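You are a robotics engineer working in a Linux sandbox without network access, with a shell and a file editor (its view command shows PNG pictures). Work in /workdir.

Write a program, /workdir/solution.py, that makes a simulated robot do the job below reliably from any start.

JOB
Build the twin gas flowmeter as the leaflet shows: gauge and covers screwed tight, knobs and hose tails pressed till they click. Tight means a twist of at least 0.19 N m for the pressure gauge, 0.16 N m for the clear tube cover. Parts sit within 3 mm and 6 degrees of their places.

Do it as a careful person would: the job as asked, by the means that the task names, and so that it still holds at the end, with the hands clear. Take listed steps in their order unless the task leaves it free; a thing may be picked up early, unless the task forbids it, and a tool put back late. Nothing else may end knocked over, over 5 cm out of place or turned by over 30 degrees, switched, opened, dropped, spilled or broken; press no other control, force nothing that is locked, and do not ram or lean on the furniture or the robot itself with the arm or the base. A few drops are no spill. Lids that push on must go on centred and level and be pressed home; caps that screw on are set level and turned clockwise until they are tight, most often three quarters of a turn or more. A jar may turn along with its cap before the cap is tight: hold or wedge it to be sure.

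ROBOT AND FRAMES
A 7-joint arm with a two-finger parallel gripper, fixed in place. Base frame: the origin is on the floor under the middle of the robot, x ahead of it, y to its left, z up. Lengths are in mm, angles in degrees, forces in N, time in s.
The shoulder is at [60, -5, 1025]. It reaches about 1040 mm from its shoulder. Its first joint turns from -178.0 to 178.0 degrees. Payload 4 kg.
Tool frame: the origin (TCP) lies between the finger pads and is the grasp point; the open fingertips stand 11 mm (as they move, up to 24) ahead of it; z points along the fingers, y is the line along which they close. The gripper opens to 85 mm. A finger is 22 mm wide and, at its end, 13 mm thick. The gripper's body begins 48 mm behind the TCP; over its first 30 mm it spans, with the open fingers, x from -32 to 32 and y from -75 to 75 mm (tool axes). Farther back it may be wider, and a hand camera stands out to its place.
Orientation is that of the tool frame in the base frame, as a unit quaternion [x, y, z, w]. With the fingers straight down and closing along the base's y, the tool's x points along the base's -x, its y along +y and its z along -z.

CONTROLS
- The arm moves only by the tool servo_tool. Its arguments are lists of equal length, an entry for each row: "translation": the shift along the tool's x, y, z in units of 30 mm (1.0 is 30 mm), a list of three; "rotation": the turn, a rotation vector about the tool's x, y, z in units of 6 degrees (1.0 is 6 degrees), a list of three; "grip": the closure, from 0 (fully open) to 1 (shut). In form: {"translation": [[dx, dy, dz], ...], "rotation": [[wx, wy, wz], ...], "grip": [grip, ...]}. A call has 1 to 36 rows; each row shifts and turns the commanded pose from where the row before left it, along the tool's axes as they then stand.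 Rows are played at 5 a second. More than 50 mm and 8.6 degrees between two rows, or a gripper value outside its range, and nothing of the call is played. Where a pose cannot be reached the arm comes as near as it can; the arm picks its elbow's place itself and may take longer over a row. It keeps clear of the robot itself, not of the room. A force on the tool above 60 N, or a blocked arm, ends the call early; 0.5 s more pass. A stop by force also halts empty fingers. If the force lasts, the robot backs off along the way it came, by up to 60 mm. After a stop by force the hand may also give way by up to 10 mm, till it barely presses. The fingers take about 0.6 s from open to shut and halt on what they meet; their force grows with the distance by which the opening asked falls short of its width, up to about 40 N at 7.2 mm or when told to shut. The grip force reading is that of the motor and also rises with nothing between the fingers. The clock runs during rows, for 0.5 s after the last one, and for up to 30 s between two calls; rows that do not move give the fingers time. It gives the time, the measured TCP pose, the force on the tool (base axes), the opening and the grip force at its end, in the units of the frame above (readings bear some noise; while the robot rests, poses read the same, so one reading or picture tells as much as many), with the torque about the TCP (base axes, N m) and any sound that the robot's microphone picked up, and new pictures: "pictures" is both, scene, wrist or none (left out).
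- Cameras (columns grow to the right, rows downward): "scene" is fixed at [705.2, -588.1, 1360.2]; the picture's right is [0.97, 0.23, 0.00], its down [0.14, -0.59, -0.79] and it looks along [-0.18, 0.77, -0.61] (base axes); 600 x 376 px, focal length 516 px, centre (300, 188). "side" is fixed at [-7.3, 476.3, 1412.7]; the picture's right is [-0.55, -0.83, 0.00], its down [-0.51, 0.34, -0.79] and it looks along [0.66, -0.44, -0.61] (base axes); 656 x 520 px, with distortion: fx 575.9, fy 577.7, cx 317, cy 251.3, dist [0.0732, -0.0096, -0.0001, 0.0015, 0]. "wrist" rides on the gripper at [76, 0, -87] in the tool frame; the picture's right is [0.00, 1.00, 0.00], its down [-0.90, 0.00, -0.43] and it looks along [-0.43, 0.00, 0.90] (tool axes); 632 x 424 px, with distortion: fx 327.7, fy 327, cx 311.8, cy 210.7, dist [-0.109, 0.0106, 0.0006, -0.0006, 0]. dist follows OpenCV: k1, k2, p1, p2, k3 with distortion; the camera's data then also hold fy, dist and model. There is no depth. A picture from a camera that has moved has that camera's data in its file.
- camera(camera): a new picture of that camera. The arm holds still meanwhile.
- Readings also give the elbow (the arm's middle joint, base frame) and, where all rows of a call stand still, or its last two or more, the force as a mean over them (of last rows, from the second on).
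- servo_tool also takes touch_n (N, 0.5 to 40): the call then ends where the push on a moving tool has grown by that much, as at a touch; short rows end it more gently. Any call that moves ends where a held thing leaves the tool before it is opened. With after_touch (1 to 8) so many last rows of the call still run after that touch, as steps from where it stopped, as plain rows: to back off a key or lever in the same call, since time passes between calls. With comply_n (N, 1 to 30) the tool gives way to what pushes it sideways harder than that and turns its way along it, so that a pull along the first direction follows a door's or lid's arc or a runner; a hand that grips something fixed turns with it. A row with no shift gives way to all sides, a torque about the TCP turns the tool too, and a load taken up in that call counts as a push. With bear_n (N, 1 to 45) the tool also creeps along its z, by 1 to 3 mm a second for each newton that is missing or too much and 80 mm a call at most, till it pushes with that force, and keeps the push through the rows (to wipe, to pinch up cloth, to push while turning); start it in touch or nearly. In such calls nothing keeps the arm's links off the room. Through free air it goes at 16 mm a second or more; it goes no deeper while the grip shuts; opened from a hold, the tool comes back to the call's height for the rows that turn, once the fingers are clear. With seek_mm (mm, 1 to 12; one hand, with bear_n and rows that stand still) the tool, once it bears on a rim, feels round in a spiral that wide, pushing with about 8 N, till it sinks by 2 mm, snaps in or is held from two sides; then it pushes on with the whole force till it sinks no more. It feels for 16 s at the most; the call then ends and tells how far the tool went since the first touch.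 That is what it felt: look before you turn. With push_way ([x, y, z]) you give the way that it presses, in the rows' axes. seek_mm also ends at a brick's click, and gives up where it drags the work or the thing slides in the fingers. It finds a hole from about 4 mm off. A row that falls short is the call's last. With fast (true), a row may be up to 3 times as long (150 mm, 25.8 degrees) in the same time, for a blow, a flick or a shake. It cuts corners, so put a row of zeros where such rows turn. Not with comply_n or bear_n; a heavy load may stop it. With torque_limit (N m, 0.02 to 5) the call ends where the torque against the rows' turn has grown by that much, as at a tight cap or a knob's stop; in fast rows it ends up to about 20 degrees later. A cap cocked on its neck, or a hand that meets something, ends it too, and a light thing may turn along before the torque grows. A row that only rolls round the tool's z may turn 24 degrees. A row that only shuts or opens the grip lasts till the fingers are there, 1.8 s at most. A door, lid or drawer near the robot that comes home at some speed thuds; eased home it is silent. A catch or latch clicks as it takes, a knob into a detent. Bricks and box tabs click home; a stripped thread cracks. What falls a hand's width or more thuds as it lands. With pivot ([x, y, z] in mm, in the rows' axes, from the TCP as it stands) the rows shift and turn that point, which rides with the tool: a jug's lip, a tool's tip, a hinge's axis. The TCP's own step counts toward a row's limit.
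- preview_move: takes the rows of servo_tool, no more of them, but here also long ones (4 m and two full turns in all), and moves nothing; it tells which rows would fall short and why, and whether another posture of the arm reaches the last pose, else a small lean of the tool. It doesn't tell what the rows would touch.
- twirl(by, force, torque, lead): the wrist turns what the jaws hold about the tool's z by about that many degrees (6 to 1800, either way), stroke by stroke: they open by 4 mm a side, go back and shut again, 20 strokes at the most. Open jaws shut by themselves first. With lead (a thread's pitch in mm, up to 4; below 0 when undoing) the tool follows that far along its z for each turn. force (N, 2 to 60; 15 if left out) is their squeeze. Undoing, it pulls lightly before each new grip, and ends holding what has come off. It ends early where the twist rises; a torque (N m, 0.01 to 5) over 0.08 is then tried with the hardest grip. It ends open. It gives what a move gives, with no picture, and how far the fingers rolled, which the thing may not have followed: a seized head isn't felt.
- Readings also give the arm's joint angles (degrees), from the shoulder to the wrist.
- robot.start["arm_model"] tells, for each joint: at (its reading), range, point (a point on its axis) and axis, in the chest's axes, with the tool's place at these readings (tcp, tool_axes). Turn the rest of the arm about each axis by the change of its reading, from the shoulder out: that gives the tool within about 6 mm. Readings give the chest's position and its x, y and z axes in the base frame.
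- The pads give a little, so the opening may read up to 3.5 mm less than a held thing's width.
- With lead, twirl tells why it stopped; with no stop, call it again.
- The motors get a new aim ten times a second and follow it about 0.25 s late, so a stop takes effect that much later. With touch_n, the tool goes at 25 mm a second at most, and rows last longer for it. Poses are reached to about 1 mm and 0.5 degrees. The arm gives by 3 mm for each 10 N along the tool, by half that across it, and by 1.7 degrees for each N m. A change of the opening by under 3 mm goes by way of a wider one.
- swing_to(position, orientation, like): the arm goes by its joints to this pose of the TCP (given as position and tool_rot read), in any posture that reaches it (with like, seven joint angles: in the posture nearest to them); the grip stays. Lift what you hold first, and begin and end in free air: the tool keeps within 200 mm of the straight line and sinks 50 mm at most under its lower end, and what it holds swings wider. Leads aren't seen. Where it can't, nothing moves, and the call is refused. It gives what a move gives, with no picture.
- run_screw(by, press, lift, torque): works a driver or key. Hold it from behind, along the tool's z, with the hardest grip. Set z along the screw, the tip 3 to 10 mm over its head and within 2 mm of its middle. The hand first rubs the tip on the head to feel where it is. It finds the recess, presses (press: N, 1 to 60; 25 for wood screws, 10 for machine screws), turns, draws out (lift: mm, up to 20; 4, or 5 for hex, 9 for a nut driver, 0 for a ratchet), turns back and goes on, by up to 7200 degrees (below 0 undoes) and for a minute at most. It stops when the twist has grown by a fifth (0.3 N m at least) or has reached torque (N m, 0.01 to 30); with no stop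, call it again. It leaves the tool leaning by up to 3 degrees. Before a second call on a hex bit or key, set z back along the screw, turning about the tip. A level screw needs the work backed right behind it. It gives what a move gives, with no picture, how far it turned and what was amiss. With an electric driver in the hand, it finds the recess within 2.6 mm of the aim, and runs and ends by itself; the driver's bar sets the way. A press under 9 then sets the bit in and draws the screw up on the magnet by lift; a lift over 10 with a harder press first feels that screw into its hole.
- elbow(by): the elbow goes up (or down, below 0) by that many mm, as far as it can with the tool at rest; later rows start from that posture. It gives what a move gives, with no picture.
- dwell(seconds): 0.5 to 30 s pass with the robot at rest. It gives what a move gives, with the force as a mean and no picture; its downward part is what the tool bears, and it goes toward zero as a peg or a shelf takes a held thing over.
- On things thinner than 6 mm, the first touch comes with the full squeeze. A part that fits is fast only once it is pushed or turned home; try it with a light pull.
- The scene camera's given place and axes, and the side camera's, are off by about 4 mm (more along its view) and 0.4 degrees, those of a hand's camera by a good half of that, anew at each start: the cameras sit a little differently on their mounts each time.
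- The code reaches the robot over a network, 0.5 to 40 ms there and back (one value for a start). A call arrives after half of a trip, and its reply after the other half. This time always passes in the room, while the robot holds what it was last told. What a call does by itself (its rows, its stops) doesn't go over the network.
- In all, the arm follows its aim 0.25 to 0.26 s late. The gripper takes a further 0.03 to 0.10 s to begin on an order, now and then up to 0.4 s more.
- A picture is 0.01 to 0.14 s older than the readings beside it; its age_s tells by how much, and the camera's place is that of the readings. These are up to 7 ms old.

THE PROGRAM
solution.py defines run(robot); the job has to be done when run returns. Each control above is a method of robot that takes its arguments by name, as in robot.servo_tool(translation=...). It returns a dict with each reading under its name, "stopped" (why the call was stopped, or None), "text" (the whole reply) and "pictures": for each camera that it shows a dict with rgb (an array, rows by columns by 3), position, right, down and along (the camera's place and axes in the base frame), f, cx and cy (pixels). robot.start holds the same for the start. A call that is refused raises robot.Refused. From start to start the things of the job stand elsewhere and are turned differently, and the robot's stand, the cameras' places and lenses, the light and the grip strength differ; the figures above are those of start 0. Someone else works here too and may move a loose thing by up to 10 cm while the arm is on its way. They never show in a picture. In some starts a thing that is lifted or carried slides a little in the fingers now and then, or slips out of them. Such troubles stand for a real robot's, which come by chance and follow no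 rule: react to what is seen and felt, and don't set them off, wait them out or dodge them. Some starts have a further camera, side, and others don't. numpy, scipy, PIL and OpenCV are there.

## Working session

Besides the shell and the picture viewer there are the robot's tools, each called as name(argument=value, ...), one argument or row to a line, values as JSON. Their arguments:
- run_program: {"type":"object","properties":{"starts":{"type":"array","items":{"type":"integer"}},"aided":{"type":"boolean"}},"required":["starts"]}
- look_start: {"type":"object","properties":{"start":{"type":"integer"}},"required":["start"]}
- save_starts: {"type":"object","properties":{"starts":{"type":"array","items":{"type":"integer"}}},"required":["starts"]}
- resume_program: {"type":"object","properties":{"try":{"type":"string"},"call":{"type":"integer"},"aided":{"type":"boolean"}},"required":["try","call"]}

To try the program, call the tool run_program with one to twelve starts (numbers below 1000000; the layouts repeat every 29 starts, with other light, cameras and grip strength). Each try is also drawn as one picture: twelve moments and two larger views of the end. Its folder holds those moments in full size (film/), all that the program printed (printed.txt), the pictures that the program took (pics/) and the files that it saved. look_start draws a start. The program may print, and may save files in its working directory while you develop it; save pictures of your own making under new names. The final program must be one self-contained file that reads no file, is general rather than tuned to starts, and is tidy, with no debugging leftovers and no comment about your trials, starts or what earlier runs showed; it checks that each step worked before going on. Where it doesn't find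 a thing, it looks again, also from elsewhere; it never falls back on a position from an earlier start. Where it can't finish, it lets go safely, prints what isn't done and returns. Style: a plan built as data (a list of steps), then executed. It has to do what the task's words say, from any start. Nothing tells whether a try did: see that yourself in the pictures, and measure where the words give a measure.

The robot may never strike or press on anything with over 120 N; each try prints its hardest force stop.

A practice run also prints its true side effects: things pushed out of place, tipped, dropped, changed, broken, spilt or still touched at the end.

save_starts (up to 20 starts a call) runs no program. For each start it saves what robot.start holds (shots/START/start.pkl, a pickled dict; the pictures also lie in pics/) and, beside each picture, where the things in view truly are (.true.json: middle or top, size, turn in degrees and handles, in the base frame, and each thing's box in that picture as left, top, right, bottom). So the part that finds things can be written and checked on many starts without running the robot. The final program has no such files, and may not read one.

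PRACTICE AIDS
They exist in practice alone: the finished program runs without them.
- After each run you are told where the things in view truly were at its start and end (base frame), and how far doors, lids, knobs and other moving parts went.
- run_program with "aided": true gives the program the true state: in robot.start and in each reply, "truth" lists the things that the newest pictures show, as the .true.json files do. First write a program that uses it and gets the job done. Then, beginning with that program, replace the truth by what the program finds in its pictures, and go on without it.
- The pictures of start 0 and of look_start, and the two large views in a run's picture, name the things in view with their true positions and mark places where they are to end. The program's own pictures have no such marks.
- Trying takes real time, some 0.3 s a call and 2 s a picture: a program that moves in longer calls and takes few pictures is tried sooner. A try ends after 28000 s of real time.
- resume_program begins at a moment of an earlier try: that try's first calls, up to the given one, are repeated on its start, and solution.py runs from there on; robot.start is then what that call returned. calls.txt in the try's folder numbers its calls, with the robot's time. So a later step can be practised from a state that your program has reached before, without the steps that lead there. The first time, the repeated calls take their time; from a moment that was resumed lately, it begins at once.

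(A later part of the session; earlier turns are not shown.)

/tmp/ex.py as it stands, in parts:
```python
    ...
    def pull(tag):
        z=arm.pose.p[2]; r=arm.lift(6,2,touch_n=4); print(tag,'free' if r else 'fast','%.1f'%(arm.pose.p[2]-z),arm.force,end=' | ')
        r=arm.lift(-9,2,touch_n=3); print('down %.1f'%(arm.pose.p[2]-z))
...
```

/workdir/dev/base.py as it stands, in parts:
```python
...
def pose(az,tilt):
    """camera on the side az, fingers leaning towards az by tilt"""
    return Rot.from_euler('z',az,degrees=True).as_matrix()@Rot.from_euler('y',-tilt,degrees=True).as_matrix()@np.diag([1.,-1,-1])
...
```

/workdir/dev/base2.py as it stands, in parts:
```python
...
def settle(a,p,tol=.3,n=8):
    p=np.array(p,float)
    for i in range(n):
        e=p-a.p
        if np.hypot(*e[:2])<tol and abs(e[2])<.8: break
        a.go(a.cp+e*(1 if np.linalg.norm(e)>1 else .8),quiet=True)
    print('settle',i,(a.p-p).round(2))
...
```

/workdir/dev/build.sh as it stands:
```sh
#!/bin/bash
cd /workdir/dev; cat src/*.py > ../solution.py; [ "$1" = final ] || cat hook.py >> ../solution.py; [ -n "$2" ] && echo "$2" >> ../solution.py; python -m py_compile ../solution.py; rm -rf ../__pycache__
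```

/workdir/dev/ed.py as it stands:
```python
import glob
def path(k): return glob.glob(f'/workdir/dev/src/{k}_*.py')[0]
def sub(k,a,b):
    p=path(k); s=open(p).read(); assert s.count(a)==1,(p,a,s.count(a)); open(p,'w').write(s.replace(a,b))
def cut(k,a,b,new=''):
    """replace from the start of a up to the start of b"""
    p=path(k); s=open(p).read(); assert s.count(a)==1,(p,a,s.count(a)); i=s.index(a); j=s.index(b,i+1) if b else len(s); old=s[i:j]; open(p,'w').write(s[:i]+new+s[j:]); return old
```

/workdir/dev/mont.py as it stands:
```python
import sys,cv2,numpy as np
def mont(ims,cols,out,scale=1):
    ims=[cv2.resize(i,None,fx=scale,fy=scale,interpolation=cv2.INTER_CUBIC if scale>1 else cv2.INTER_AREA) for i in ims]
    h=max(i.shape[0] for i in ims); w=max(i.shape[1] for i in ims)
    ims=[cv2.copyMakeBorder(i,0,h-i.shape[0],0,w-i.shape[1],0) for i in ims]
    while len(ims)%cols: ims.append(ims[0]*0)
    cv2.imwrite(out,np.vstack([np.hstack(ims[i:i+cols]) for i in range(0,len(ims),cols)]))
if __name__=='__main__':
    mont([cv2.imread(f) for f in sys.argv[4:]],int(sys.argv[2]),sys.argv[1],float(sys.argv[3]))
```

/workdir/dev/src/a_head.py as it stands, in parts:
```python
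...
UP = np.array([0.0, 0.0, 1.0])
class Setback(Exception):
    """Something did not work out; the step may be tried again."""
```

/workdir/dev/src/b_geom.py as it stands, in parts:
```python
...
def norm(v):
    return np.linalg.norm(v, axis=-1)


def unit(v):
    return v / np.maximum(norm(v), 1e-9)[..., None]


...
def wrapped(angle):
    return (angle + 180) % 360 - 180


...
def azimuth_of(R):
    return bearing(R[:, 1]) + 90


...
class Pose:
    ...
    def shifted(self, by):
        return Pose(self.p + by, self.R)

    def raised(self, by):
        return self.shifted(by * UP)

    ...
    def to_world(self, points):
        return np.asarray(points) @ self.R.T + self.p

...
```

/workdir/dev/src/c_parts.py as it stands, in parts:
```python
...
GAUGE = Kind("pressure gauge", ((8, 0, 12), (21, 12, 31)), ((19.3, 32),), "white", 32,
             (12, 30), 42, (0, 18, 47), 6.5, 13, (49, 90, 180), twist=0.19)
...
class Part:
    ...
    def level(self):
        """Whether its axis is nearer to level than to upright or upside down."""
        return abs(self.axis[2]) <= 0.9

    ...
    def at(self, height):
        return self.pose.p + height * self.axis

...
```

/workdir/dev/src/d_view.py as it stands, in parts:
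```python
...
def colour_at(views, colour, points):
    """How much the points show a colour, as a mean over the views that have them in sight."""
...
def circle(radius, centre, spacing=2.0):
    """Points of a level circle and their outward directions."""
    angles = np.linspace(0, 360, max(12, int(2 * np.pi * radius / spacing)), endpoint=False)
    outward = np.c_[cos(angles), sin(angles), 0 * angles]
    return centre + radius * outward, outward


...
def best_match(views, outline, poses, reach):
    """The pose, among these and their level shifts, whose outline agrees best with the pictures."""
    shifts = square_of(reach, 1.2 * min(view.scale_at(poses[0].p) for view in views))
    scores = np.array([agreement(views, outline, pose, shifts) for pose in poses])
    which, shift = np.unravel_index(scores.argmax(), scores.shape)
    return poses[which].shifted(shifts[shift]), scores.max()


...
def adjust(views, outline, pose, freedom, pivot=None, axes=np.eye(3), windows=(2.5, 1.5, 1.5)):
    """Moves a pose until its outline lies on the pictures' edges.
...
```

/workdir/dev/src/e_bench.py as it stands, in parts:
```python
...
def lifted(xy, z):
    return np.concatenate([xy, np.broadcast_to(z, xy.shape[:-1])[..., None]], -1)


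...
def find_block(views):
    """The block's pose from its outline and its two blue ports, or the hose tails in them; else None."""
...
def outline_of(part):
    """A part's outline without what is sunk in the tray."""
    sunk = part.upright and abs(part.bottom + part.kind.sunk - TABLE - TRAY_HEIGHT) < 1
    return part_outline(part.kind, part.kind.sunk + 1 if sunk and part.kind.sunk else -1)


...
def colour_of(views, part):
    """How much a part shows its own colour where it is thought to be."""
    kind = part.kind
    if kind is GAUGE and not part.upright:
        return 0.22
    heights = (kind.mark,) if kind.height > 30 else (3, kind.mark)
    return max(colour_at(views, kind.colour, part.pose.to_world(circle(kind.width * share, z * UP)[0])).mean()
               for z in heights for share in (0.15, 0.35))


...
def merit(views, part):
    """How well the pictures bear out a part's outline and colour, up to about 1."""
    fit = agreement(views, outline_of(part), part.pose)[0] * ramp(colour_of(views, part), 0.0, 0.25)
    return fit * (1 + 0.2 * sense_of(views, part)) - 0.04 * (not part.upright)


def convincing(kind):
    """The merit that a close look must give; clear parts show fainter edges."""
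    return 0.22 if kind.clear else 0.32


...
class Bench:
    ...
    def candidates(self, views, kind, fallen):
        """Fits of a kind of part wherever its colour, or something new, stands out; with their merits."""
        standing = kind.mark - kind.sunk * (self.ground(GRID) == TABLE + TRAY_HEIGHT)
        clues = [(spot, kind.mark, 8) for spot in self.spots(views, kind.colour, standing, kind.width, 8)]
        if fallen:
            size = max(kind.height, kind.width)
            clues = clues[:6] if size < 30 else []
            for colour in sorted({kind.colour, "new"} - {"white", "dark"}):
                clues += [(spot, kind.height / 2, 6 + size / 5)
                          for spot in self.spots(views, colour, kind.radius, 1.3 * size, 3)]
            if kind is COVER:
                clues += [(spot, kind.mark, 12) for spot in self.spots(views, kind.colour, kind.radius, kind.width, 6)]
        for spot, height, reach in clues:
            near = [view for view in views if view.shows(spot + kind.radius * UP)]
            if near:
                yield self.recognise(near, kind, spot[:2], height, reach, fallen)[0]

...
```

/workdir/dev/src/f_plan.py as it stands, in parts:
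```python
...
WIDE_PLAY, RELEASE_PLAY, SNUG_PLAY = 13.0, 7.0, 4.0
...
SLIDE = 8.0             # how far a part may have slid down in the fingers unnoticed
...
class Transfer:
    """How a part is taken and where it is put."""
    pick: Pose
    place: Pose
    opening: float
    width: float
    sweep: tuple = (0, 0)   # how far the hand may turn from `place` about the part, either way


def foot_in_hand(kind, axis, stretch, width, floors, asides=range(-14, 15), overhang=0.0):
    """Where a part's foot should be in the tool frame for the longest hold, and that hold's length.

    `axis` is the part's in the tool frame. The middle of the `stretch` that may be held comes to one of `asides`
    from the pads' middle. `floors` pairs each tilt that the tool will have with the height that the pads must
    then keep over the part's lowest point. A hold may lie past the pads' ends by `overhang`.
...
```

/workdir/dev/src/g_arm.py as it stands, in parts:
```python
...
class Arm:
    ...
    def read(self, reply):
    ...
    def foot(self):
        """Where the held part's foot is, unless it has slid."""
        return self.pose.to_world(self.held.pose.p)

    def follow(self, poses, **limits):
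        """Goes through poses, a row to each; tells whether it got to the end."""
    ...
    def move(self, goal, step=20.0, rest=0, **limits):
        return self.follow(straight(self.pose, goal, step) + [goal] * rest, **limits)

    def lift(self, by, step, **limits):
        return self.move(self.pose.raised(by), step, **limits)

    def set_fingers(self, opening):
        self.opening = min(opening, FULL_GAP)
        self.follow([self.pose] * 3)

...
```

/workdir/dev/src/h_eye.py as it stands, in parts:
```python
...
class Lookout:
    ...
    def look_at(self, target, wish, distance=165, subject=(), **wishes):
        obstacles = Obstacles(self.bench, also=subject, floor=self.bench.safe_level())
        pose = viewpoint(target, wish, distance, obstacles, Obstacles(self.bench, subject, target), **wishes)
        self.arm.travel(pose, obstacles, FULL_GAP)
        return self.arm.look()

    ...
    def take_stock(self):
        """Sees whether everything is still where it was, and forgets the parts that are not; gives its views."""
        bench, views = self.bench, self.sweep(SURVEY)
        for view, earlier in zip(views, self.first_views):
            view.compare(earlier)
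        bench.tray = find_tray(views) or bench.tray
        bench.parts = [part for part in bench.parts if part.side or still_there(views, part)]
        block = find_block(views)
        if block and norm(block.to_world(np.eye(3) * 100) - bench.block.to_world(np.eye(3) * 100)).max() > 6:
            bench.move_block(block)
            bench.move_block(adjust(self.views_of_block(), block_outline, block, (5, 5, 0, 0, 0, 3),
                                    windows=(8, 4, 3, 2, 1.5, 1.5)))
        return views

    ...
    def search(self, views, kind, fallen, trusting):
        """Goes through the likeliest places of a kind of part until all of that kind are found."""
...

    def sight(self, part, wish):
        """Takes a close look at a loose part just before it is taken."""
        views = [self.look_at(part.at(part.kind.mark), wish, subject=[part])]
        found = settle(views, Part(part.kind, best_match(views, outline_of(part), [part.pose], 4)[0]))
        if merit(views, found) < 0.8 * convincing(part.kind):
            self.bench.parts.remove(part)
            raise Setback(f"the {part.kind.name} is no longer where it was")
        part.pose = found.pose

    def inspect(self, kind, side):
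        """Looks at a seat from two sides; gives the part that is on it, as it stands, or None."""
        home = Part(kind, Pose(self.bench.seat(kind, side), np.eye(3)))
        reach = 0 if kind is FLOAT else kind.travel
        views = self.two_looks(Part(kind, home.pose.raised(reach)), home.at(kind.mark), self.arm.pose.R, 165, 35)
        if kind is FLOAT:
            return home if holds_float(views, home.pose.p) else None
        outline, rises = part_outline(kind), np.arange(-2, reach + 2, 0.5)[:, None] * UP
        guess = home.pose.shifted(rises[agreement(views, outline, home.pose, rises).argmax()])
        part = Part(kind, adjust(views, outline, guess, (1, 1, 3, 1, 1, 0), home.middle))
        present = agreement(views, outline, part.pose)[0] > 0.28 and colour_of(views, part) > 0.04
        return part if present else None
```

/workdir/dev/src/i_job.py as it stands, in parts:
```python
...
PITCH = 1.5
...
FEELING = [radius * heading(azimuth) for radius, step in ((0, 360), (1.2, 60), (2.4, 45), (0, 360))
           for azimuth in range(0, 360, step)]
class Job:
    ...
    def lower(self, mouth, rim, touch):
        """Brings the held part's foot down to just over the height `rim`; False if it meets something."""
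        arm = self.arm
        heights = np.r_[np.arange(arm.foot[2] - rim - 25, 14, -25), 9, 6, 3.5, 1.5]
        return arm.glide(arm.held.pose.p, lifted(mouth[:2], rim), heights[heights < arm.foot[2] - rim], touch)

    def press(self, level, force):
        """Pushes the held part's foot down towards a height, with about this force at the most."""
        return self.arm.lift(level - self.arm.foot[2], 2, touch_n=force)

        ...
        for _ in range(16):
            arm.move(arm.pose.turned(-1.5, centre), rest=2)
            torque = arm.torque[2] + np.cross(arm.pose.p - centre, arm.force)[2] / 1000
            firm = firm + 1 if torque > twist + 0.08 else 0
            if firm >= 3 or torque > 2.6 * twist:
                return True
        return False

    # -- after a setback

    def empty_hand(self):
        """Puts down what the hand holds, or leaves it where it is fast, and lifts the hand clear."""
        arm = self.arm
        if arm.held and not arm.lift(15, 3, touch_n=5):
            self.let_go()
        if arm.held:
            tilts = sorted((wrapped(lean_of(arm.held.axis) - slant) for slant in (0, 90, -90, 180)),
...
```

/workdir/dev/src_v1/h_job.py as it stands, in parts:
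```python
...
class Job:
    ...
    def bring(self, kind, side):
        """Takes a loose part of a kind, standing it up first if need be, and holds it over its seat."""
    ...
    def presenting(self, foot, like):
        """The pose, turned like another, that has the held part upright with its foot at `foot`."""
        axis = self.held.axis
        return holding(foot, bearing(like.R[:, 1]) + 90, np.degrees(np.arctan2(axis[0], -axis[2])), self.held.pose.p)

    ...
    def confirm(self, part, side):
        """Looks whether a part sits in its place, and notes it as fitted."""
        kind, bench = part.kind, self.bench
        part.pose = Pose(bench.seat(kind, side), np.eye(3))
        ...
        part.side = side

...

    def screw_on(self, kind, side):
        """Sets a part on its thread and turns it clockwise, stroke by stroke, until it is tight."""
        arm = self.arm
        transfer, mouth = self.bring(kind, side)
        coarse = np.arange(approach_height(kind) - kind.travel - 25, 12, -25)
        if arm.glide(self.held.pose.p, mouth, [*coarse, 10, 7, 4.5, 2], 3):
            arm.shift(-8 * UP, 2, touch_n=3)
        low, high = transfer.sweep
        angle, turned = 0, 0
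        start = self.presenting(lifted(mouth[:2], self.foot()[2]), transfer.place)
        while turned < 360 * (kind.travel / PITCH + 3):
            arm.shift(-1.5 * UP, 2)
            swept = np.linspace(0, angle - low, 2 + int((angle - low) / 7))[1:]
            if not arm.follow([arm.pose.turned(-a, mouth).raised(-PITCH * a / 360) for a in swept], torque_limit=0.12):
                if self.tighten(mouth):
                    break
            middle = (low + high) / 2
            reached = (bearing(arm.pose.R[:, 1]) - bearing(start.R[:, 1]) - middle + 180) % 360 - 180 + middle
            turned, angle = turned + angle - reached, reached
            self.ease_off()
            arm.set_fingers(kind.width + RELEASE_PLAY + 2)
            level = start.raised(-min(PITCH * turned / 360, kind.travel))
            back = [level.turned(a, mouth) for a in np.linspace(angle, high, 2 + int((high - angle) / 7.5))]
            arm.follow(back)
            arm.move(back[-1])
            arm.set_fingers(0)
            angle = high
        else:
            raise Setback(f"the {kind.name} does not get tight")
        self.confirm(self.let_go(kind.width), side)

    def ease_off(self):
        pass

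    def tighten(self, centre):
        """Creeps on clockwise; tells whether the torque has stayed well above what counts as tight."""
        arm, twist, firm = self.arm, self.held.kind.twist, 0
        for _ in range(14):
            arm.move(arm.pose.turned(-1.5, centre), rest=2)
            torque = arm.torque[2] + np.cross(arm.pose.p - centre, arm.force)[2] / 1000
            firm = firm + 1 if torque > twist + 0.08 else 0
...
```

```bash
cd /workdir/dev/src; cat d_view.py; cat ../lib.py; ls ../../runs; ls /tmp/*.py
```

```text
# ---------------------------------------------------------------- pictures

LENS = ("f", "fy", "cx", "cy", "dist", "right", "down", "along")


def ramp(values, low, high):
    return np.clip((values - low) / (high - low), 0, 1)


def blur(image, sigma):
    return cv2.GaussianBlur(image, (0, 0), sigma)


def white_of(images):
    """The colour that plain light grey has under this light."""
    pixels = np.vstack([image[:250:4, ::4].reshape(-1, 3) for image in images]).astype(float) + 1
    level = pixels.mean(1)
    return np.median(pixels[(pixels.max(1) < 1.4 * pixels.min(1)) & (level >= np.median(level))], 0)


@dataclass
class Optics:
    """What is learnt about the hand camera: its white, and its mount's error as a shift and a turn."""
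    white: np.ndarray = None
    mount: np.ndarray = field(default_factory=lambda: np.zeros(6))


class View:
    """A picture of the hand camera together with the pose it was taken from."""

    def __init__(self, picture, position, gap, optics):
        self.rgb, self.gap, self.optics = picture["rgb"], gap, optics
        self.lens = {"fy": picture["f"], "dist": np.zeros(5), **{key: picture[key] for key in LENS if key in picture}}
        axes = np.array([picture["right"], picture["down"], picture["along"]]).T
        self.tool = Pose(position, Rotation.from_matrix(axes @ CAMERA_AXES.T).as_matrix())
        self.focal, self.centre = np.array([self.lens[key] for key in LENS[:4]], float).reshape(2, 2)
        self.distortion = np.array(self.lens["dist"], float)

    def camera(self, change=0.0):
        mount = self.optics.mount + change
        return Pose(self.tool.to_world(CAMERA_AT + mount[:3]), self.tool.R @ CAMERA_AXES @ spin(mount[3:]))

    def project(self, points, change=0.0):
        local = self.camera(change).to_local(points)
        x, y = np.moveaxis(local[..., :2] / np.maximum(local[..., 2:], 1.0), -1, 0)
        k1, k2, p1, p2, _ = self.distortion
        r2 = x * x + y * y
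        gain = 1 + k1 * r2 + k2 * r2 * r2
        bent = np.stack([x * gain + 2 * p1 * x * y + p2 * (r2 + 2 * x * x),
                         y * gain + 2 * p2 * x * y + p1 * (r2 + 2 * y * y)], -1)
        return np.clip(bent, -20, 20) * self.focal + self.centre

    def rays(self, pixels):
        flat = cv2.undistortPoints(((pixels - self.centre) / self.focal)[:, None], np.eye(3), self.distortion)
        return unit(np.c_[flat[:, 0], np.ones(len(flat))] @ self.camera().R.T)

    def scale_at(self, point):
        """Millimetres to a pixel."""
        return norm(point - self.camera().p) / self.focal[0]

    def pick(self, image, pixels):
        index = np.rint(pixels).astype(int)
        return image[index[..., 1].clip(0, image.shape[0] - 1), index[..., 0].clip(0, image.shape[1] - 1)]

    def shows(self, points):
        return self.pick(self.open_sight, self.project(points)) > 0

    def halved(self):
        """The same view at half the size, in which a rough guess still meets its edges."""
        return View({"rgb": cv2.resize(self.rgb, None, fx=0.5, fy=0.5, interpolation=cv2.INTER_AREA),
                     **self.lens, **{key: self.lens[key] / 2 for key in LENS[:4]}},
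                    self.tool.p, self.gap, self.optics)

    def compare(self, earlier):
        """Adds the map "new" of the edges that an earlier picture from the same place does not have."""
        before = cv2.dilate(abs(earlier.edges), np.ones((7, 7), np.uint8))
        self.colours["new"] = np.uint8(255 * ramp(blur(ramp(abs(self.edges) - before, 0.15, 0.5), 2), 0, 0.4))

    @cached_property
    def open_sight(self):
        """Mask of the picture without its border and the fingers."""
        mask = np.zeros(self.rgb.shape[:2], np.uint8)
        mask[4:-4, 4:-4] = 1
        for box, side in product(finger_boxes(self.gap + 1), (1, -1)):
            points = self.tool.to_world(box_surface(*box, 10) * [1, side, 1])
            pixels = self.project(points[self.camera().to_local(points)[:, 2] > 25])
            cv2.fillConvexPoly(mask, cv2.convexHull(np.rint(pixels).astype(np.int32)), 0)
        return mask

    @cached_property
    def tones(self):
        """Brightness, redness and blueness on a log scale; plain light grey is about 0 in each."""
        r, g, b = np.moveaxis(np.log(self.rgb / self.optics.white + 0.08), -1, 0)
        return np.dstack([(r + g + b) / 3, r - g, b - g]).astype(np.float32)

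    @cached_property
    def contrasts(self):
        """The tones, weighted so that a change of colour counts for more than a shadow."""
        return self.tones * np.float32([1, 3, 3])

    @cached_property
    def edges(self):
        """Direction of the edge at each pixel as a doubled angle; its length is 1 at a sharp edge."""
        fine, broad = ((cv2.Sobel(image, -1, 1, 0) + 1j * cv2.Sobel(image, -1, 0, 1)) / 8
                       for image in (blur(self.contrasts, 0.8), blur(self.contrasts, 3)))
        power = (abs(fine) ** 2).sum(2) + 1e-9
        sharp = ramp((fine * broad.conj()).real.sum(2) / power, 1.0, 0.55)
        return (sharp * (fine ** 2).sum(2) / (power + 0.022 ** 2)).astype(np.complex64)

    @cached_property
    def colours(self):
        """How much each pixel looks like each of the kit's colours, from 0 to 1."""
        level, red, blue = cv2.split(blur(self.tones, 0.8))
        grey, cyan = ramp(np.hypot(red, blue), 0.22, 0.12), blue - red
        bright = blur(level, 2)
        maps = {"red": ramp(red, 0.3, 0.55),
                "green": ramp(-red, 0.15, 0.35) * ramp(-blue, 0.0, 0.2),
                "blue": ramp(blue, 0.15, 0.35),
                "brass": ramp(-blue, 0.25, 0.6) * ramp(red, 0.5, 0.35) * ramp(red, 0.0, 0.1),
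                "wood": ramp(-blue, 0.1, 0.2) * ramp(red, 0.4, 0.3) * ramp(red, 0.03, 0.08),
                "white": grey * ramp(bright - blur(level, 9), 0.02, 0.14) * ramp(bright, -0.3, -0.1)}
        maps["new"] = np.zeros_like(level)
        maps["dark"] = grey * ramp(level, -0.3, -0.5)
        maps["cyan"] = ramp(cyan, -0.15, 0.0) * ramp(cyan - blur(cyan, 12), 0.03, 0.25) * ramp(level, -0.9, -0.6)
        return {name: np.uint8(255 * image) for name, image in maps.items()}


def colour_at(views, colour, points):
    """How much the points show a colour, as a mean over the views that have them in sight."""
    total, seen = 0.0, 0.0
    for view in views:
        pixels = view.project(points)
        shown = view.pick(view.open_sight, pixels)
        total, seen = total + shown * (view.pick(view.colours[colour], pixels) / 255), seen + shown
    return total / np.maximum(seen, min(len(views), 1.5))


# ---------------------------------------------------------------- outlines and their fit to pictures

def circle(radius, centre, spacing=2.0):
    """Points of a level circle and their outward directions."""
    angles = np.linspace(0, 360, max(12, int(2 * np.pi * radius / spacing)), endpoint=False)
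    outward = np.c_[cos(angles), sin(angles), 0 * angles]
    return centre + radius * outward, outward


def rectangle(half_x, half_y, z):
    """Points of a level rectangle and their outward directions."""
    points, outward = [], []
    for way in np.array([(1, 0, 0), (0, 1, 0), (-1, 0, 0), (0, -1, 0)], float):
        points.append((way + np.linspace(-0.9, 0.9, 14)[:, None] * np.cross(UP, way)) * [half_x, half_y, 0] + z * UP)
        outward.append(np.tile(way, (14, 1)))
    return np.vstack(points), np.vstack(outward)


def far_rims(rims, eye):
    """Of rims with their outward directions, the stretches that stand out against what is behind them."""
    points, outward = map(np.vstack, zip(*rims))
    far = (unit(eye - points) * outward).sum(1) < 0.05
    return points[far], np.cross(UP, outward[far])


def block_outline(eye):
    rims = [rectangle(*slab) for slab in BLOCK_SLABS]
    for x, y, radius, z, way in BLOCK_RINGS:
        points, outward = circle(radius, np.array([x, y, z]), 2.5)
        if radius > 2 or unit(eye - points[0])[2] > 0.8:
            rims.append((points, outward if way > 0 else outward / 100))
    return far_rims(rims, eye)


def tray_outline(_eye):
    points, outward = rectangle(*TRAY_HALVES, TRAY_HEIGHT)
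    return points, np.cross(UP, outward)


def hidden_by(cylinder, points, eye):
    """Which points an upright cylinder about the origin hides from the eye."""
    radius, low, high = cylinder
    ray = eye - points
    a, b = (ray[:, :2] ** 2).sum(1) + 1e-9, (ray[:, :2] * points[:, :2]).sum(1)
    root = np.sqrt(np.maximum(b * b - a * ((points[:, :2] ** 2).sum(1) - (radius - 0.3) ** 2), 0))
    ends = (np.array([[low + 0.3], [high - 0.3]]) - points[:, 2]) / np.where(ray[:, 2] == 0, 1e-9, ray[:, 2])
    return np.max([(-b - root) / a, ends.min(0), 0 * a], 0) < np.minimum((-b + root) / a, ends.max(0))


@lru_cache(None)
def rims_of(kind):
    rings = {(r, z) for r, low, high in kind.body for z in (low, high)
             if not any(wider > r and z in (a, b) for wider, a, b in kind.body)}
    points, outward = map(np.vstack, zip(*(circle(r, z * UP) for r, z in sorted(rings) + list(kind.rings))))
    return points, np.cross(UP, outward)


def part_outline(kind, lowest=-1.0):
    """A function that gives a part's visible edges (points and directions) for an eye in its frame."""
    def outline(eye):
        points, tangents = ([item] for item in rims_of(kind))
        for (radius, low, high), side in product(kind.body, (1, -1)):
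            if norm(eye[:2]) > 1.5 * radius:
                graze = bearing(eye) + side * np.degrees(np.arccos(radius / norm(eye[:2])))
                spacing = 2.0 * (1 + kind.clear) / norm(unit(eye)[:2])
                heights = np.arange(low + 1, high, spacing)[:, None]
                points.append(radius * heading(graze) + heights * UP)
                tangents.append(UP + 0 * heights)
        points, tangents = np.vstack(points), np.vstack(tangents)
        shown = points[:, 2] > lowest
        for cylinder in kind.body:
            if not kind.clear or cylinder[2] - cylinder[1] < 20:
                shown &= ~hidden_by(cylinder, points, eye)
        return points[shown], tangents[shown]
    return outline


def traced(view, outline, pose):
    """An outline's points in sight: their pixels, their normals there, and the share of line each stands for."""
    points, tangents = outline(pose.to_local(view.camera().p))
    pixels = view.project(pose.to_world(points))
    along = (view.project(pose.to_world(points + 0.1 * unit(tangents))) - pixels) * 10
    shown = view.pick(view.open_sight, pixels) > 0
    share = np.minimum(norm(along) * view.scale_at(pose.p), 1) ** 2
    return points[shown], pixels[shown], unit(along)[shown, ::-1] * [1, -1], share[shown]


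def agreement(views, outline, pose, shifts=np.zeros((1, 3))):
    """How well the pictures' edges agree with an outline (up to 1), for each shift of its pose."""
    total, count = np.zeros(len(shifts)), 0
    for view in views:
        points, pixels, normals, share = traced(view, outline, pose)
        if len(points):
            middle = pose.to_world(points.mean(0))
            moved = pixels + (view.project(middle + shifts) - view.project(middle))[:, None]
            edge = view.pick(view.edges, moved) * (normals @ [1, -1j]) ** 2
            total += np.maximum(3 * edge.real - 2 * abs(edge), -0.3 * abs(edge)) @ share
            count += share.sum()
    return total / max(count, 15)


def square_of(reach, step):
    line = np.arange(-np.ceil(reach / step), np.ceil(reach / step) + 0.5) * step
    return np.array([(x, y, 0.0) for x in line for y in line])


def best_match(views, outline, poses, reach):
    """The pose, among these and their level shifts, whose outline agrees best with the pictures."""
    shifts = square_of(reach, 1.2 * min(view.scale_at(poses[0].p) for view in views))
    scores = np.array([agreement(views, outline, pose, shifts) for pose in poses])
    which, shift = np.unravel_index(scores.argmax(), scores.shape)
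    return poses[which].shifted(shifts[shift]), scores.max()


def nearest_match(view, outline, pose, window):
    """The points of an outline, put where the whole of it agrees best with the picture within a window of pixels."""
    moved, score = best_match([view], outline, [pose], window * view.scale_at(pose.p))
    points, pixels, normals, share = traced(view, outline, moved)
    return points, pixels, normals, share * ramp(score, 0.15, 0.4)


def nearest_edges(view, outline, pose, window):
    """For each point of an outline, the strongest edge across it within a window of pixels."""
    points, pixels, normals, share = traced(view, outline, pose)
    steps = np.arange(-window - 2, window + 2.1, 0.25)
    probes = pixels[:, None] + steps[:, None] * normals[:, None]
    profiles = np.stack([ndimage.map_coordinates(view.contrasts[..., c], [probes[..., 1], probes[..., 0]], order=1)
                         for c in range(3)], -1)
    strength = norm(ndimage.gaussian_filter1d(profiles, 2.5, axis=1, order=1)) * 4
    before, here, after = strength[:, 7:-9], strength[:, 8:-8], strength[:, 9:-7]
    peaks = np.where((here >= before) & (here > after), here / (1 + (steps[8:-8] / window) ** 2), 0)
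    best = np.arange(len(points)), peaks.argmax(1)
    bend = np.minimum(before[best] - 2 * here[best] + after[best], -1e-9)
    offset = steps[8:-8][best[1]] + 0.125 * (before[best] - after[best]) / bend
    found = peaks[best] > 0.02
    return (points[found], (pixels + offset[:, None] * normals)[found], normals[found],
            (share * ramp(here[best], 0.0, 0.1))[found])


def adjust(views, outline, pose, freedom, pivot=None, axes=np.eye(3), windows=(2.5, 1.5, 1.5)):
    """Moves a pose until its outline lies on the pictures' edges.

    `freedom` says how far it may be off along and about `axes`. With six more numbers the camera's
    mount is corrected as well.
    """
    pivot = pose.p if pivot is None else pivot
    freedom = np.r_[freedom, np.zeros(12 - len(freedom))]

    def placed(x):
        about = spin(axes @ x[3:6])
        return Pose(pivot + about @ (pose.p - pivot) + axes @ x[:3], about @ pose.R)

    def misfit(x):
        return np.concatenate([((view.project(placed(x).to_world(points), x[6:]) - pixels) * normals).sum(1)
                               for view, (points, pixels, normals, _) in zip(views, marks)])

    x, free, mount = np.zeros(12), np.flatnonzero(freedom), views[0].optics.mount.copy()
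    for window in windows:
        views[0].optics.mount = mount + x[6:]
        marks = [(nearest_edges if window < 6 else nearest_match)(view, outline, placed(x), window) for view in views]
        views[0].optics.mount = mount
        trust = np.concatenate([mark[3] for mark in marks])
        slopes = np.stack([(misfit(x + 0.01 * np.eye(12)[i]) - misfit(x)) * 100 for i in free], 1)
        for _ in range(5):
            off = misfit(x)
            weighted = slopes.T * trust / (1 + (off * 3 / window) ** 2)
            x[free] -= np.linalg.solve(weighted @ slopes + np.diag(freedom[free] ** -2.0),
                                       weighted @ off + x[free] / freedom[free] ** 2)
    views[0].optics.mount = mount + x[6:]
    return placed(x)


import glob,pickle,sys,time
sys.path.insert(0,'/workdir/dev')
for f in sorted(glob.glob('/workdir/dev/src/*.py')): exec(compile(open(f).read(),f,'exec'))
from mont import mont
np.set_printoptions(suppress=True,linewidth=200,precision=2)
NAMES={'rubber seal cup':CUP,'scale tube':TUBE,'red float':FLOAT,'white tube stopper':STOPPER,'pressure gauge':GAUGE,'clear tube cover':COVER,'green valve knob':KNOB,'brass hose tail':TAIL}
def load(run,names=None,optics=None):
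    L=pickle.load(open(f'/workdir/runs/{run}/log.pkl','rb'))
    if names: L=[d for d in L if d['name'].startswith(names)]
    o=optics or Optics(white_of([d['rgb'] for d in L[:10]]))
    V=[View(d,d['p'],d.get('gap') or 85,o) for d in L]
    for v,d in zip(V,L): v.d=d
    return V
def draw(v,items,k=2,mask=True,crop=None):
    im=v.rgb[...,::-1].copy()
    if mask: im[cv2.morphologyEx(v.open_sight,cv2.MORPH_GRADIENT,np.ones((2,2),np.uint8))>0]=(255,0,255)
    im=cv2.resize(im,None,fx=k,fy=k,interpolation=cv2.INTER_CUBIC)
    for outline,pose in items:
        for u in traced(v,outline,pose)[1]: cv2.circle(im,tuple(((u+.5)*k-.5).round().astype(int).tolist()),1,(0,255,0),-1)
    if crop is not None:
        c,h=crop; u=(v.project(c)*k).clip(0,[632*k,424*k]).round().astype(int); h=int(h*k); im=cv2.copyMakeBorder(im,h,h,h,h,0)[u[1]:u[1]+2*h,u[0]:u[0]+2*h]
    return im
def true_block(T):
    b=[t for t in T if t['name']=='gas block'][0]; R=turn('z',b['yaw']); return Pose(np.array([*b['centre'][:2],TABLE])-4.5*R[:,1],R)
def track(run,name=None):
    """changes of the true places over a run"""
    L=pickle.load(open(f'/workdir/runs/{run}/log.pkl','rb')); last={}; out=[]
    for d in L:
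        for t in d['truth']:
            if t['name'] in NAMES and (name is None or name in t['name']):
                key=(t['name'],tuple(t['centre']),t['tilt'])
                if not any(k[0]==key[0] and norm(np.subtract(k[1],key[1]))<2.5 and abs(k[2]-key[2])<5 for k in last):
                    last[key]=1; out.append((d['n'],d['name'].split('/')[-2:],t['name'],t['centre'],t['tilt'],t['yaw'],d['p'].round()))
    return out
def views(run,a,b):
    L=pickle.load(open(f'/workdir/runs/{run}/log.pkl','rb')); w=white_of([d['rgb'] for d in L[:7]]); V=[]
    for d in L:
        if a<=d['n']<=b: v=View(d,d['p'],d['gap'],Optics(w,d['mount'])); v.d=d; V.append(v)
    return V
def crop(v,c,half,size=200):
    u=v.project(np.array(c,float)); h=half/v.scale_at(np.array(c,float)); k=size/(2*h)
    M=np.array([[k,0,size/2-k*u[0]],[0,k,size/2-k*u[1]]]); return cv2.warpAffine(v.rgb[...,::-1].copy(),M,(size,size),flags=cv2.INTER_CUBIC)
def sheet(ims,cols,path='/workdir/v/a.png'):
    ims=list(ims); ims+=[0*ims[0]]*(-len(ims)%cols); cv2.imwrite(path,np.vstack([np.hstack(ims[i:i+cols]) for i in range(0,len(ims),cols)]))
def label(im,s): cv2.putText(im,s,(3,12),0,.42,(0,0,0),3); cv2.putText(im,s,(3,12),0,.42,(0,255,255),1); return im
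002_start1
004_start0
005_start0
006_start0
007_start6
008_start0
009_start0
010_start0
011_start16
011_start18
011_start25
011_start4
011_start5
011_start7
012_start0
013_start18
013_start25
013_start4
013_start5
013_start7
013_start9
014_start1
014_start10
014_start11
014_start2
014_start3
014_start8
015_start18
015_start25
015_start4
015_start5
015_start7
015_start9
016_start31
016_start32
016_start35
016_start38
016_start39
016_start41
016_start43
016_start44
016_start45
016_start46
016_start50
016_start57
017_start45
018_start58
018_start59
018_start66
018_start69
018_start71
018_start77
018_start78
018_start80
018_start81
018_start82
018_start84
018_start85
/tmp/e1.py
/tmp/ex.py
/tmp/fall.py
/tmp/sol_keep.py
/tmp/t1.py
/tmp/t10.py
/tmp/t11.py
/tmp/t12.py
/tmp/t13.py
/tmp/t14.py
/tmp/t15.py
/tmp/t16.py
/tmp/t17.py
/tmp/t18.py
/tmp/t19.py
/tmp/t2.py
/tmp/t20.py
/tmp/t21.py
/tmp/t22.py
/tmp/t23.py
/tmp/t3.py
/tmp/t4.py
/tmp/t5.py
/tmp/t6.py
/tmp/t7.py
/tmp/t8.py
/tmp/t9.py
/tmp/z.py
```

```bash
cd /workdir/dev; sed -n '83,88p;536,541p' ../runs/018_start58/calls.txt | cut -c1-200; ./build.sh final "_C=[729.84,-13.62,785.1]
$(cat /tmp/ex.py)"; tail -12 ../solution.py
```

```text
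83 138.3 s servo_tool
84 139.0 s servo_tool
85 140.1 s servo_tool
86 140.8 s servo_tool
87 145.7 s servo_tool
88 147.1 s servo_tool
536 854.2 s servo_tool
537 854.9 s servo_tool
538 856.0 s servo_tool
539 856.7 s servo_tool
540 860.8 s servo_tool
541 862.2 s servo_tool
            job.empty_hand()
            break
    print("Not done: " + "; ".join(step.words for step in due) if due else "The flowmeter is built.")
_C=[729.84,-13.62,785.1]
def run(robot):
    arm=Arm(robot); arm.opening=0; c=np.array(_C); 
    def pull(tag):
        z=arm.pose.p[2]; r=arm.lift(6,2,touch_n=4); print(tag,'free' if r else 'fast','%.1f'%(arm.pose.p[2]-z),arm.force,end=' | ')
        r=arm.lift(-9,2,touch_n=3); print('down %.1f'%(arm.pose.p[2]-z))
    pull(0); t=0
    for a in (10,15,20,30,30):
        arm.lift(-1.5,2); arm.follow([arm.pose.turned(-x,c).raised(-1.5*x/360) for x in np.linspace(0,a,6)[1:]]); t+=a; pull(t)
```

resume_program(
  try="018_start58",
  call=85,
)

```text
start 58: the program ran to its end; ended at 165 s after 22 calls; force stops 0; side effects: fm gauge is still touched; picture: runs/019_start58/film.png
truly, at the start (base frame, mm): gas block middle [676.0, -46.0, 768.0], turned -136.0 degrees; rubber seal cup middle [559.0, 185.0, 769.0], turned -60.0 degrees; scale tube middle [524.0, 318.0, 784.0], turned -51.0 degrees; red float middle [583.0, -3.0, 749.0], turned -136.0 degrees; white tube stopper middle [501.0, 17.0, 750.0], turned 44.0 degrees; rubber seal cup middle [456.0, 288.0, 769.0], turned 7.0 degrees; scale tube middle [565.0, 268.0, 784.0], turned -51.0 degrees; red float middle [632.0, 54.0, 749.0], turned 154.0 degrees; white tube stopper middle [767.0, 148.0, 750.0], turned 28.0 degrees; pressure gauge middle [399.0, 175.0, 776.0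], turned -51.0 degrees; clear tube cover middle [496.0, 224.0, 811.0], turned -4.0 degrees; green valve knob middle [456.0, 348.0, 769.0], turned 176.0 degrees; brass hose tail middle [637.0, 136.0, 760.0], turned 123.0 degrees; clear tube cover middle [620.0, 213.0, 811.0], turned -9.0 degrees; green valve knob middle [377.0, 253.0, 769.0], turned 146.0 degrees; brass hose tail middle [811.0, 98.0, 760.0], turned -95.0 degrees
truly, at the end (base frame, mm): gas block middle [658.0, -17.0, 768.0], turned -127.0 degrees; rubber seal cup middle [559.0, 185.0, 769.0], turned -60.0 degrees; scale tube middle [524.0, 318.0, 784.0], turned -51.0 degrees; red float middle [582.0, -2.0, 749.0], turned -136.0 degrees; white tube stopper middle [501.0, 17.0, 750.0], turned 44.0 degrees; rubber seal cup middle [456.0, 288.0, 769.0], turned 7.0 degrees; scale tube middle [565.0, 268.0, 784.0], turned -51.0 degrees; red float middle [628.0, 58.0, 749.0], turned 154.0 degrees; white tube stopper middle [767.0, 148.0, 750.0], turned 28.0 degrees; pressure gauge middle [669.0, -25.0, 809.0], turned 174.0 degrees; clear tube cover middle [496.0, 224.0, 811.0], turned -4.0 degrees; green valve knob middle [456.0, 348.0, 769.0], turned 176.0 degrees; brass hose tail middle [637.0, 136.0, 760.0], turned 123.0 degrees; clear tube cover middle [620.0, 213.0, 811.0], turned -9.0 degrees; green valve knob middle [377.0, 253.0, 769.0], turned 146.0 degrees; brass hose tail middle [811.0, 98.0, 760.0], turned -95.0 degrees
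0 free 6.8 [-0.6  0.1 -1.8] | down 0.1
10 fast 0.0 [ 1.4 -0.1 -0.6] | down 0.0
25 fast 0.1 [-0.2 -0.4  1. ] | down 0.1
45 fast 0.2 [ 0.5 -0.7  0.2] | down 0.2
75 fast 0.0 [1.1 0.1 0.2] | down 0.0
105 fast -0.1 [0.4 1.6 1.1] | down -0.1
```

resume_program(
  try="018_start58",
  call=538,
)

```text
start 58: the program ran to its end; ended at 884 s after 22 calls; force stops 0; side effects: fm float0 on the floor; fm cover1 is still touched; picture: runs/020_start58/film.png
truly, at the start (base frame, mm): gas block middle [676.0, -46.0, 768.0], turned -136.0 degrees; rubber seal cup middle [559.0, 185.0, 769.0], turned -60.0 degrees; scale tube middle [524.0, 318.0, 784.0], turned -51.0 degrees; red float middle [583.0, -3.0, 749.0], turned -136.0 degrees; white tube stopper middle [501.0, 17.0, 750.0], turned 44.0 degrees; rubber seal cup middle [456.0, 288.0, 769.0], turned 7.0 degrees; scale tube middle [565.0, 268.0, 784.0], turned -51.0 degrees; red float middle [632.0, 54.0, 749.0], turned 154.0 degrees; white tube stopper middle [767.0, 148.0, 750.0], turned 28.0 degrees; pressure gauge middle [399.0, 175.0, 776.0], turned -51.0 degrees; clear tube cover middle [496.0, 224.0, 811.0], turned -4.0 degrees; green valve knob middle [456.0, 348.0, 769.0], turned 176.0 degrees; brass hose tail middle [637.0, 136.0, 760.0], turned 123.0 degrees; clear tube cover middle [620.0, 213.0, 811.0], turned -9.0 degrees; green valve knob middle [377.0, 253.0, 769.0], turned 146.0 degrees; brass hose tail middle [811.0, 98.0, 760.0], turned -95.0 degrees
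truly, at the end (base frame, mm): gas block middle [676.0, -46.0, 768.0], turned -136.0 degrees; rubber seal cup middle [729.0, -14.0, 792.0], turned -169.0 degrees; scale tube middle [666.0, -74.0, 787.0], turned -5.0 degrees; red float middle [521.0, 338.0, 5.0], turned 165.0 degrees; white tube stopper middle [639.0, -98.0, 791.0], turned 82.0 degrees; rubber seal cup middle [456.0, 288.0, 769.0], turned 7.0 degrees; scale tube middle [670.0, -25.0, 787.0], turned -99.0 degrees; red float middle [859.0, -217.0, 745.0], turned 32.0 degrees; white tube stopper middle [784.0, -225.0, 750.0], turned 31.0 degrees; pressure gauge middle [685.0, -56.0, 803.0], turned -81.0 degrees; clear tube cover middle [496.0, 224.0, 811.0], turned -4.0 degrees; green valve knob middle [672.0, -6.0, 794.0], turned 94.0 degrees; brass hose tail middle [604.0, -72.0, 802.0], turned 28.0 degrees; clear tube cover middle [726.0, -13.0, 841.0], turned -136.0 degrees; green valve knob middle [636.0, -41.0, 795.0], turned 104.0 degrees; brass hose tail middle [705.0, 25.0, 803.0], turned -99.0 degrees
0 free 6.4 [-0.5  0.  -0.1] | down -0.2
10 free 4.9 [-0.7  0.  -0.9] | down 0.0
25 free 6.1 [ 0.1  0.  -1.6] | down 0.6
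45 free 6.0 [ 0.3 -0.2 -0.2] | down -1.8
75 free 6.0 [ 0.1 -0.5 -0.2] | down -1.9
105 free 6.0 [ 1.5  0.3 -0.4] | down -1.3
```

```bash
cd /workdir; cat > /tmp/t24.py <<'E'
import glob,re,numpy as np
for f in sorted(glob.glob('/workdir/runs/01[68]_*/log.txt')):
    L=open(f).read().split('\n'); out=[]
    for i,l in enumerate(L):
        if re.search(r' tighten .*=>',l):
            F=[];j=i-1
            while ' . servo' in L[j] and 'stopped' not in L[j] and 'torque' not in L[j]:
                m=re.search(r'F \[(.*?)\] Tz (\S+)',L[j]); F.append(np.hypot(*eval(m.group(1))[:2])); j-=1
            out.append('%d:%.0f%s'%(len(F),max(F) if F else -1,'' if 'True' in l else 'F'))
    print(f.split('/')[3],out)
E
python /tmp/t24.py; cat /tmp/t23.py
```

```text
016_start31 ['11:3', '11:1', '9:2']
016_start32 ['8:3', '11:4', '6:2']
016_start35 ['10:2', '5:3', '10:2']
016_start38 ['4:2', '3:1', '5:2']
016_start39 ['5:3', '6:4', '8:3']
016_start41 ['14:4', '3:2', '7:1']
016_start43 ['10:3']
016_start44 ['10:1', '10:3', '8:2']
016_start45 ['6:3']
016_start46 ['9:3', '4:4', '12:2']
016_start50 ['9:4', '10:3', '9:4']
016_start57 ['8:1', '11:2', '9:1']
018_start58 ['12:1', '9:2', '8:1']
018_start59 ['5:4', '16:22F', '3:1', '3:3', '11:2']
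018_start66 ['8:1', '10:3', '9:1']
018_start69 ['9:3', '8:4']
018_start71 ['5:3', '8:4', '6:3']
018_start77 ['9:3', '5:3', '10:2']
018_start78 []
018_start80 ['10:1', '12:1', '8:1']
018_start81 ['9:1', '10:1', '11:3']
018_start82 ['10:3', '7:3', '5:2']
018_start84 ['8:3', '7:3', '11:2']
018_start85 ['11:2', '5:2', '9:2']
from t7 import *
b=bench_load('018_start78'); b.parts.remove(b.loose(GAUGE)[0]); V=views('018_start78',0,100); first=V[:10]; new=[v for v in V if v.d['name'].endswith('take_stock')]
for v,e in zip(new,first): v.compare(e)
c=np.array([360.,255,781])
for col in ('new','brass'): print(col,[s.round() for s in b.spots(new,col,21,55,3)])
near=[v for v in new if v.shows(c)]; print(len(near),[(p.middle.round(),round(slant_of(p.axis)),round(m,2)) for p,m in b.recognise(near,GAUGE,c[:2]+3,15.5,14,True)])
print([(p.middle.round(),round(m,2),b.has_room_for(p)) for p,m in b.candidates(new,GAUGE,True)])
```

```bash
cd /workdir/dev; cat > /tmp/e2.py <<'E'
import sys; sys.path.insert(0,'/workdir/dev')
from ed import *
sub('f','''    sweep: tuple = (0, 0)   # how far the hand may turn from `place` about the part, either way
''','''    sweep: tuple = (0, 0)   # how far the hand may turn from `place` about the part, either way

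    def leeway(self, pose):
        """How far the hand may still turn from a pose: clockwise, and back."""
        low, high = self.sweep
        angle = wrapped(azimuth_of(pose.R) - azimuth_of(self.place.R) - (low + high) / 2)
        return (high - low) / 2 + angle, (high - low) / 2 - angle
''')
cut('i','    def screw_on(self','    # -- after a setback','''    def screw_on(self, kind, side):
        """Sets a part on its thread and turns it clockwise, stroke by stroke, until it is tight."""
        arm, mouth = self.arm, self.bench.mouth(kind, side)
        transfer = self.bring(kind, side)
        self.start_thread(mouth, transfer)
        rim, turned = min(arm.foot[2], mouth[2]), 0.0
        start, left = self.presenting(lifted(mouth[:2], rim), transfer.place), kind.travel + rim - mouth[2]
        while turned < 360 * (kind.travel / PITCH + 3):
            span = transfer.leeway(arm.pose)[0]
            tight = not self.stroke(mouth, span) and self.tighten(mouth, transfer)
            unused = transfer.leeway(arm.pose)[0]
            turned += max(span - unused, 10)
            if tight:
                return self.confirm(kind, side, PITCH * turned / 360 > kind.travel - 2)
            arm.set_fingers(kind.width + RELEASE_PLAY + 2)
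            level, (low, high) = start.raised(-min(PITCH * turned / 360, left)), transfer.sweep
            back = [level.turned(a, mouth) for a in np.linspace(low + unused, high, 2 + int((high - low) / 7.5))]
            arm.follow(back)
            arm.move(back[-1])
            arm.set_fingers(0)
        raise Setback(f"the {kind.name} does not get tight")

    def start_thread(self, mouth, transfer):
        """Sets the held part on its thread and turns it a little, feeling round until it holds against a light pull."""
        arm, kind, aim = self.arm, self.arm.held.kind, mouth
        for offset in FEELING[1:]:
            if self.lower(aim, mouth[2], 3) and self.press(mouth[2] - kind.travel - 3, 3):
                raise Setback(f"the {kind.name} meets no thread")
            push = arm.force * [1, 1, 0]
            way = 1.5 * unit(push) * (norm(push) > 2.5)
            if arm.foot[2] < mouth[2] + SLIDE + 2:
                back = min(transfer.leeway(arm.pose)[1], 30)
                arm.follow([arm.pose.turned(a, mouth) for a in np.linspace(0, back, 6)])
                self.stroke(mouth, min(transfer.leeway(arm.pose)[0], 40))
            aim = arm.foot + way if way.any() else mouth + offset
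            if not arm.move(arm.pose.shifted(way + 6 * UP), 2, touch_n=4) and arm.foot[2] < mouth[2] + SLIDE + 2:
                return
        raise Setback(f"the {kind.name} does not catch its thread")

    def stroke(self, centre, span):
        """Turns the held part clockwise by `span`, bearing on it lightly; False if the torque rises before that."""
        arm = self.arm
        arm.lift(-1.5, 2)
        swept = np.linspace(0, span, 2 + int(abs(span) / 7))[1:]
        return arm.follow([arm.pose.turned(-a, centre).raised(-PITCH * a / 360) for a in swept], torque_limit=0.12)

    def tighten(self, centre, transfer):
        """Creeps on clockwise while it can; tells whether the torque has stayed well above what counts as tight."""
        arm, twist, firm = self.arm, self.arm.held.kind.twist, 0
        for _ in range(20):
            if transfer.leeway(arm.pose)[0] < 0:
                break
            arm.move(arm.pose.turned(-1.5, centre), rest=2)
            if norm(arm.force[:2]) > 8:
                break
            torque = arm.torque[2] + np.cross(arm.pose.p - centre, arm.force)[2] / 1000
            firm = firm + 1 if torque > twist + 0.08 else 0
            if firm >= 3 or torque > 2.6 * twist:
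                return True
        return False

''')
cut('h','    def sight(self','    def inspect(self','''    def sight(self, part, wish):
        """Takes a close look at a loose part just before it is taken, and a second one if it seems to have shifted."""
        views = []
        for _ in range(2):
            views.append(self.look_at(part.at(part.kind.mark), wish, subject=[part], unlike=views[0] if views else None))
            found = settle(views, Part(part.kind, best_match(views, outline_of(part), [part.pose], 4)[0]))
            if merit(views, found) < 0.8 * convincing(part.kind):
                self.bench.parts.remove(part)
                raise Setback(f"the {part.kind.name} is no longer where it was")
            if norm(found.middle - part.middle) < 1.5:
                break
        part.pose = found.pose

''')
sub('e','''    if kind is GAUGE and not part.upright:
        return 0.22
''','''    if kind is GAUGE and not part.upright:
        return 0.2 + colour_at(views, "brass", part.pose.to_world(circle(4, 5 * UP)[0])).mean()
''')
sub('e','''            for colour in sorted({kind.colour, "new"} - {"white", "dark"}):''','''            for colour in sorted({"brass" if kind is GAUGE else kind.colour, "new"} - {"white", "dark"}):''')
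sub('h','''        block = find_block(views)
        if block and norm(block.to_world(np.eye(3) * 100) - bench.block.to_world(np.eye(3) * 100)).max() > 6:
''','''        block = find_block(views)
        block = block and adjust(views, block_outline, block, (5, 5, 0, 0, 0, 3), windows=(4, 2.5, 1.5, 1.5))
        if block and norm(block.to_world(np.eye(3) * 100) - bench.block.to_world(np.eye(3) * 100)).max() > 1.5:
''')
E
python /tmp/e2.py; ./build.sh dev; cd /tmp; ls /workdir/runs/018_start78/ | head -20; python t23.py
```

```text
bench.pkl
calls.txt
film
film.png
log.pkl
log.txt
pics
printed.txt
solution.py
new [array([346., 228., 740.]), array([331., 261., 760.])]
brass [array([367., 258., 760.])]
3 [(array([360., 255., 781.]), 86, np.float64(0.35)), (array([357., 253., 776.]), 0, np.float64(0.16)), (array([351., 254., 778.]), 50, np.float64(0.09)), (array([355., 254., 776.]), 180, np.float64(0.05))]
[(array([360., 255., 781.]), np.float64(0.35), np.True_), (array([360., 222., 758.]), np.float64(0.08), np.False_), (array([317., 272., 758.]), np.float64(0.11), np.False_)]
```

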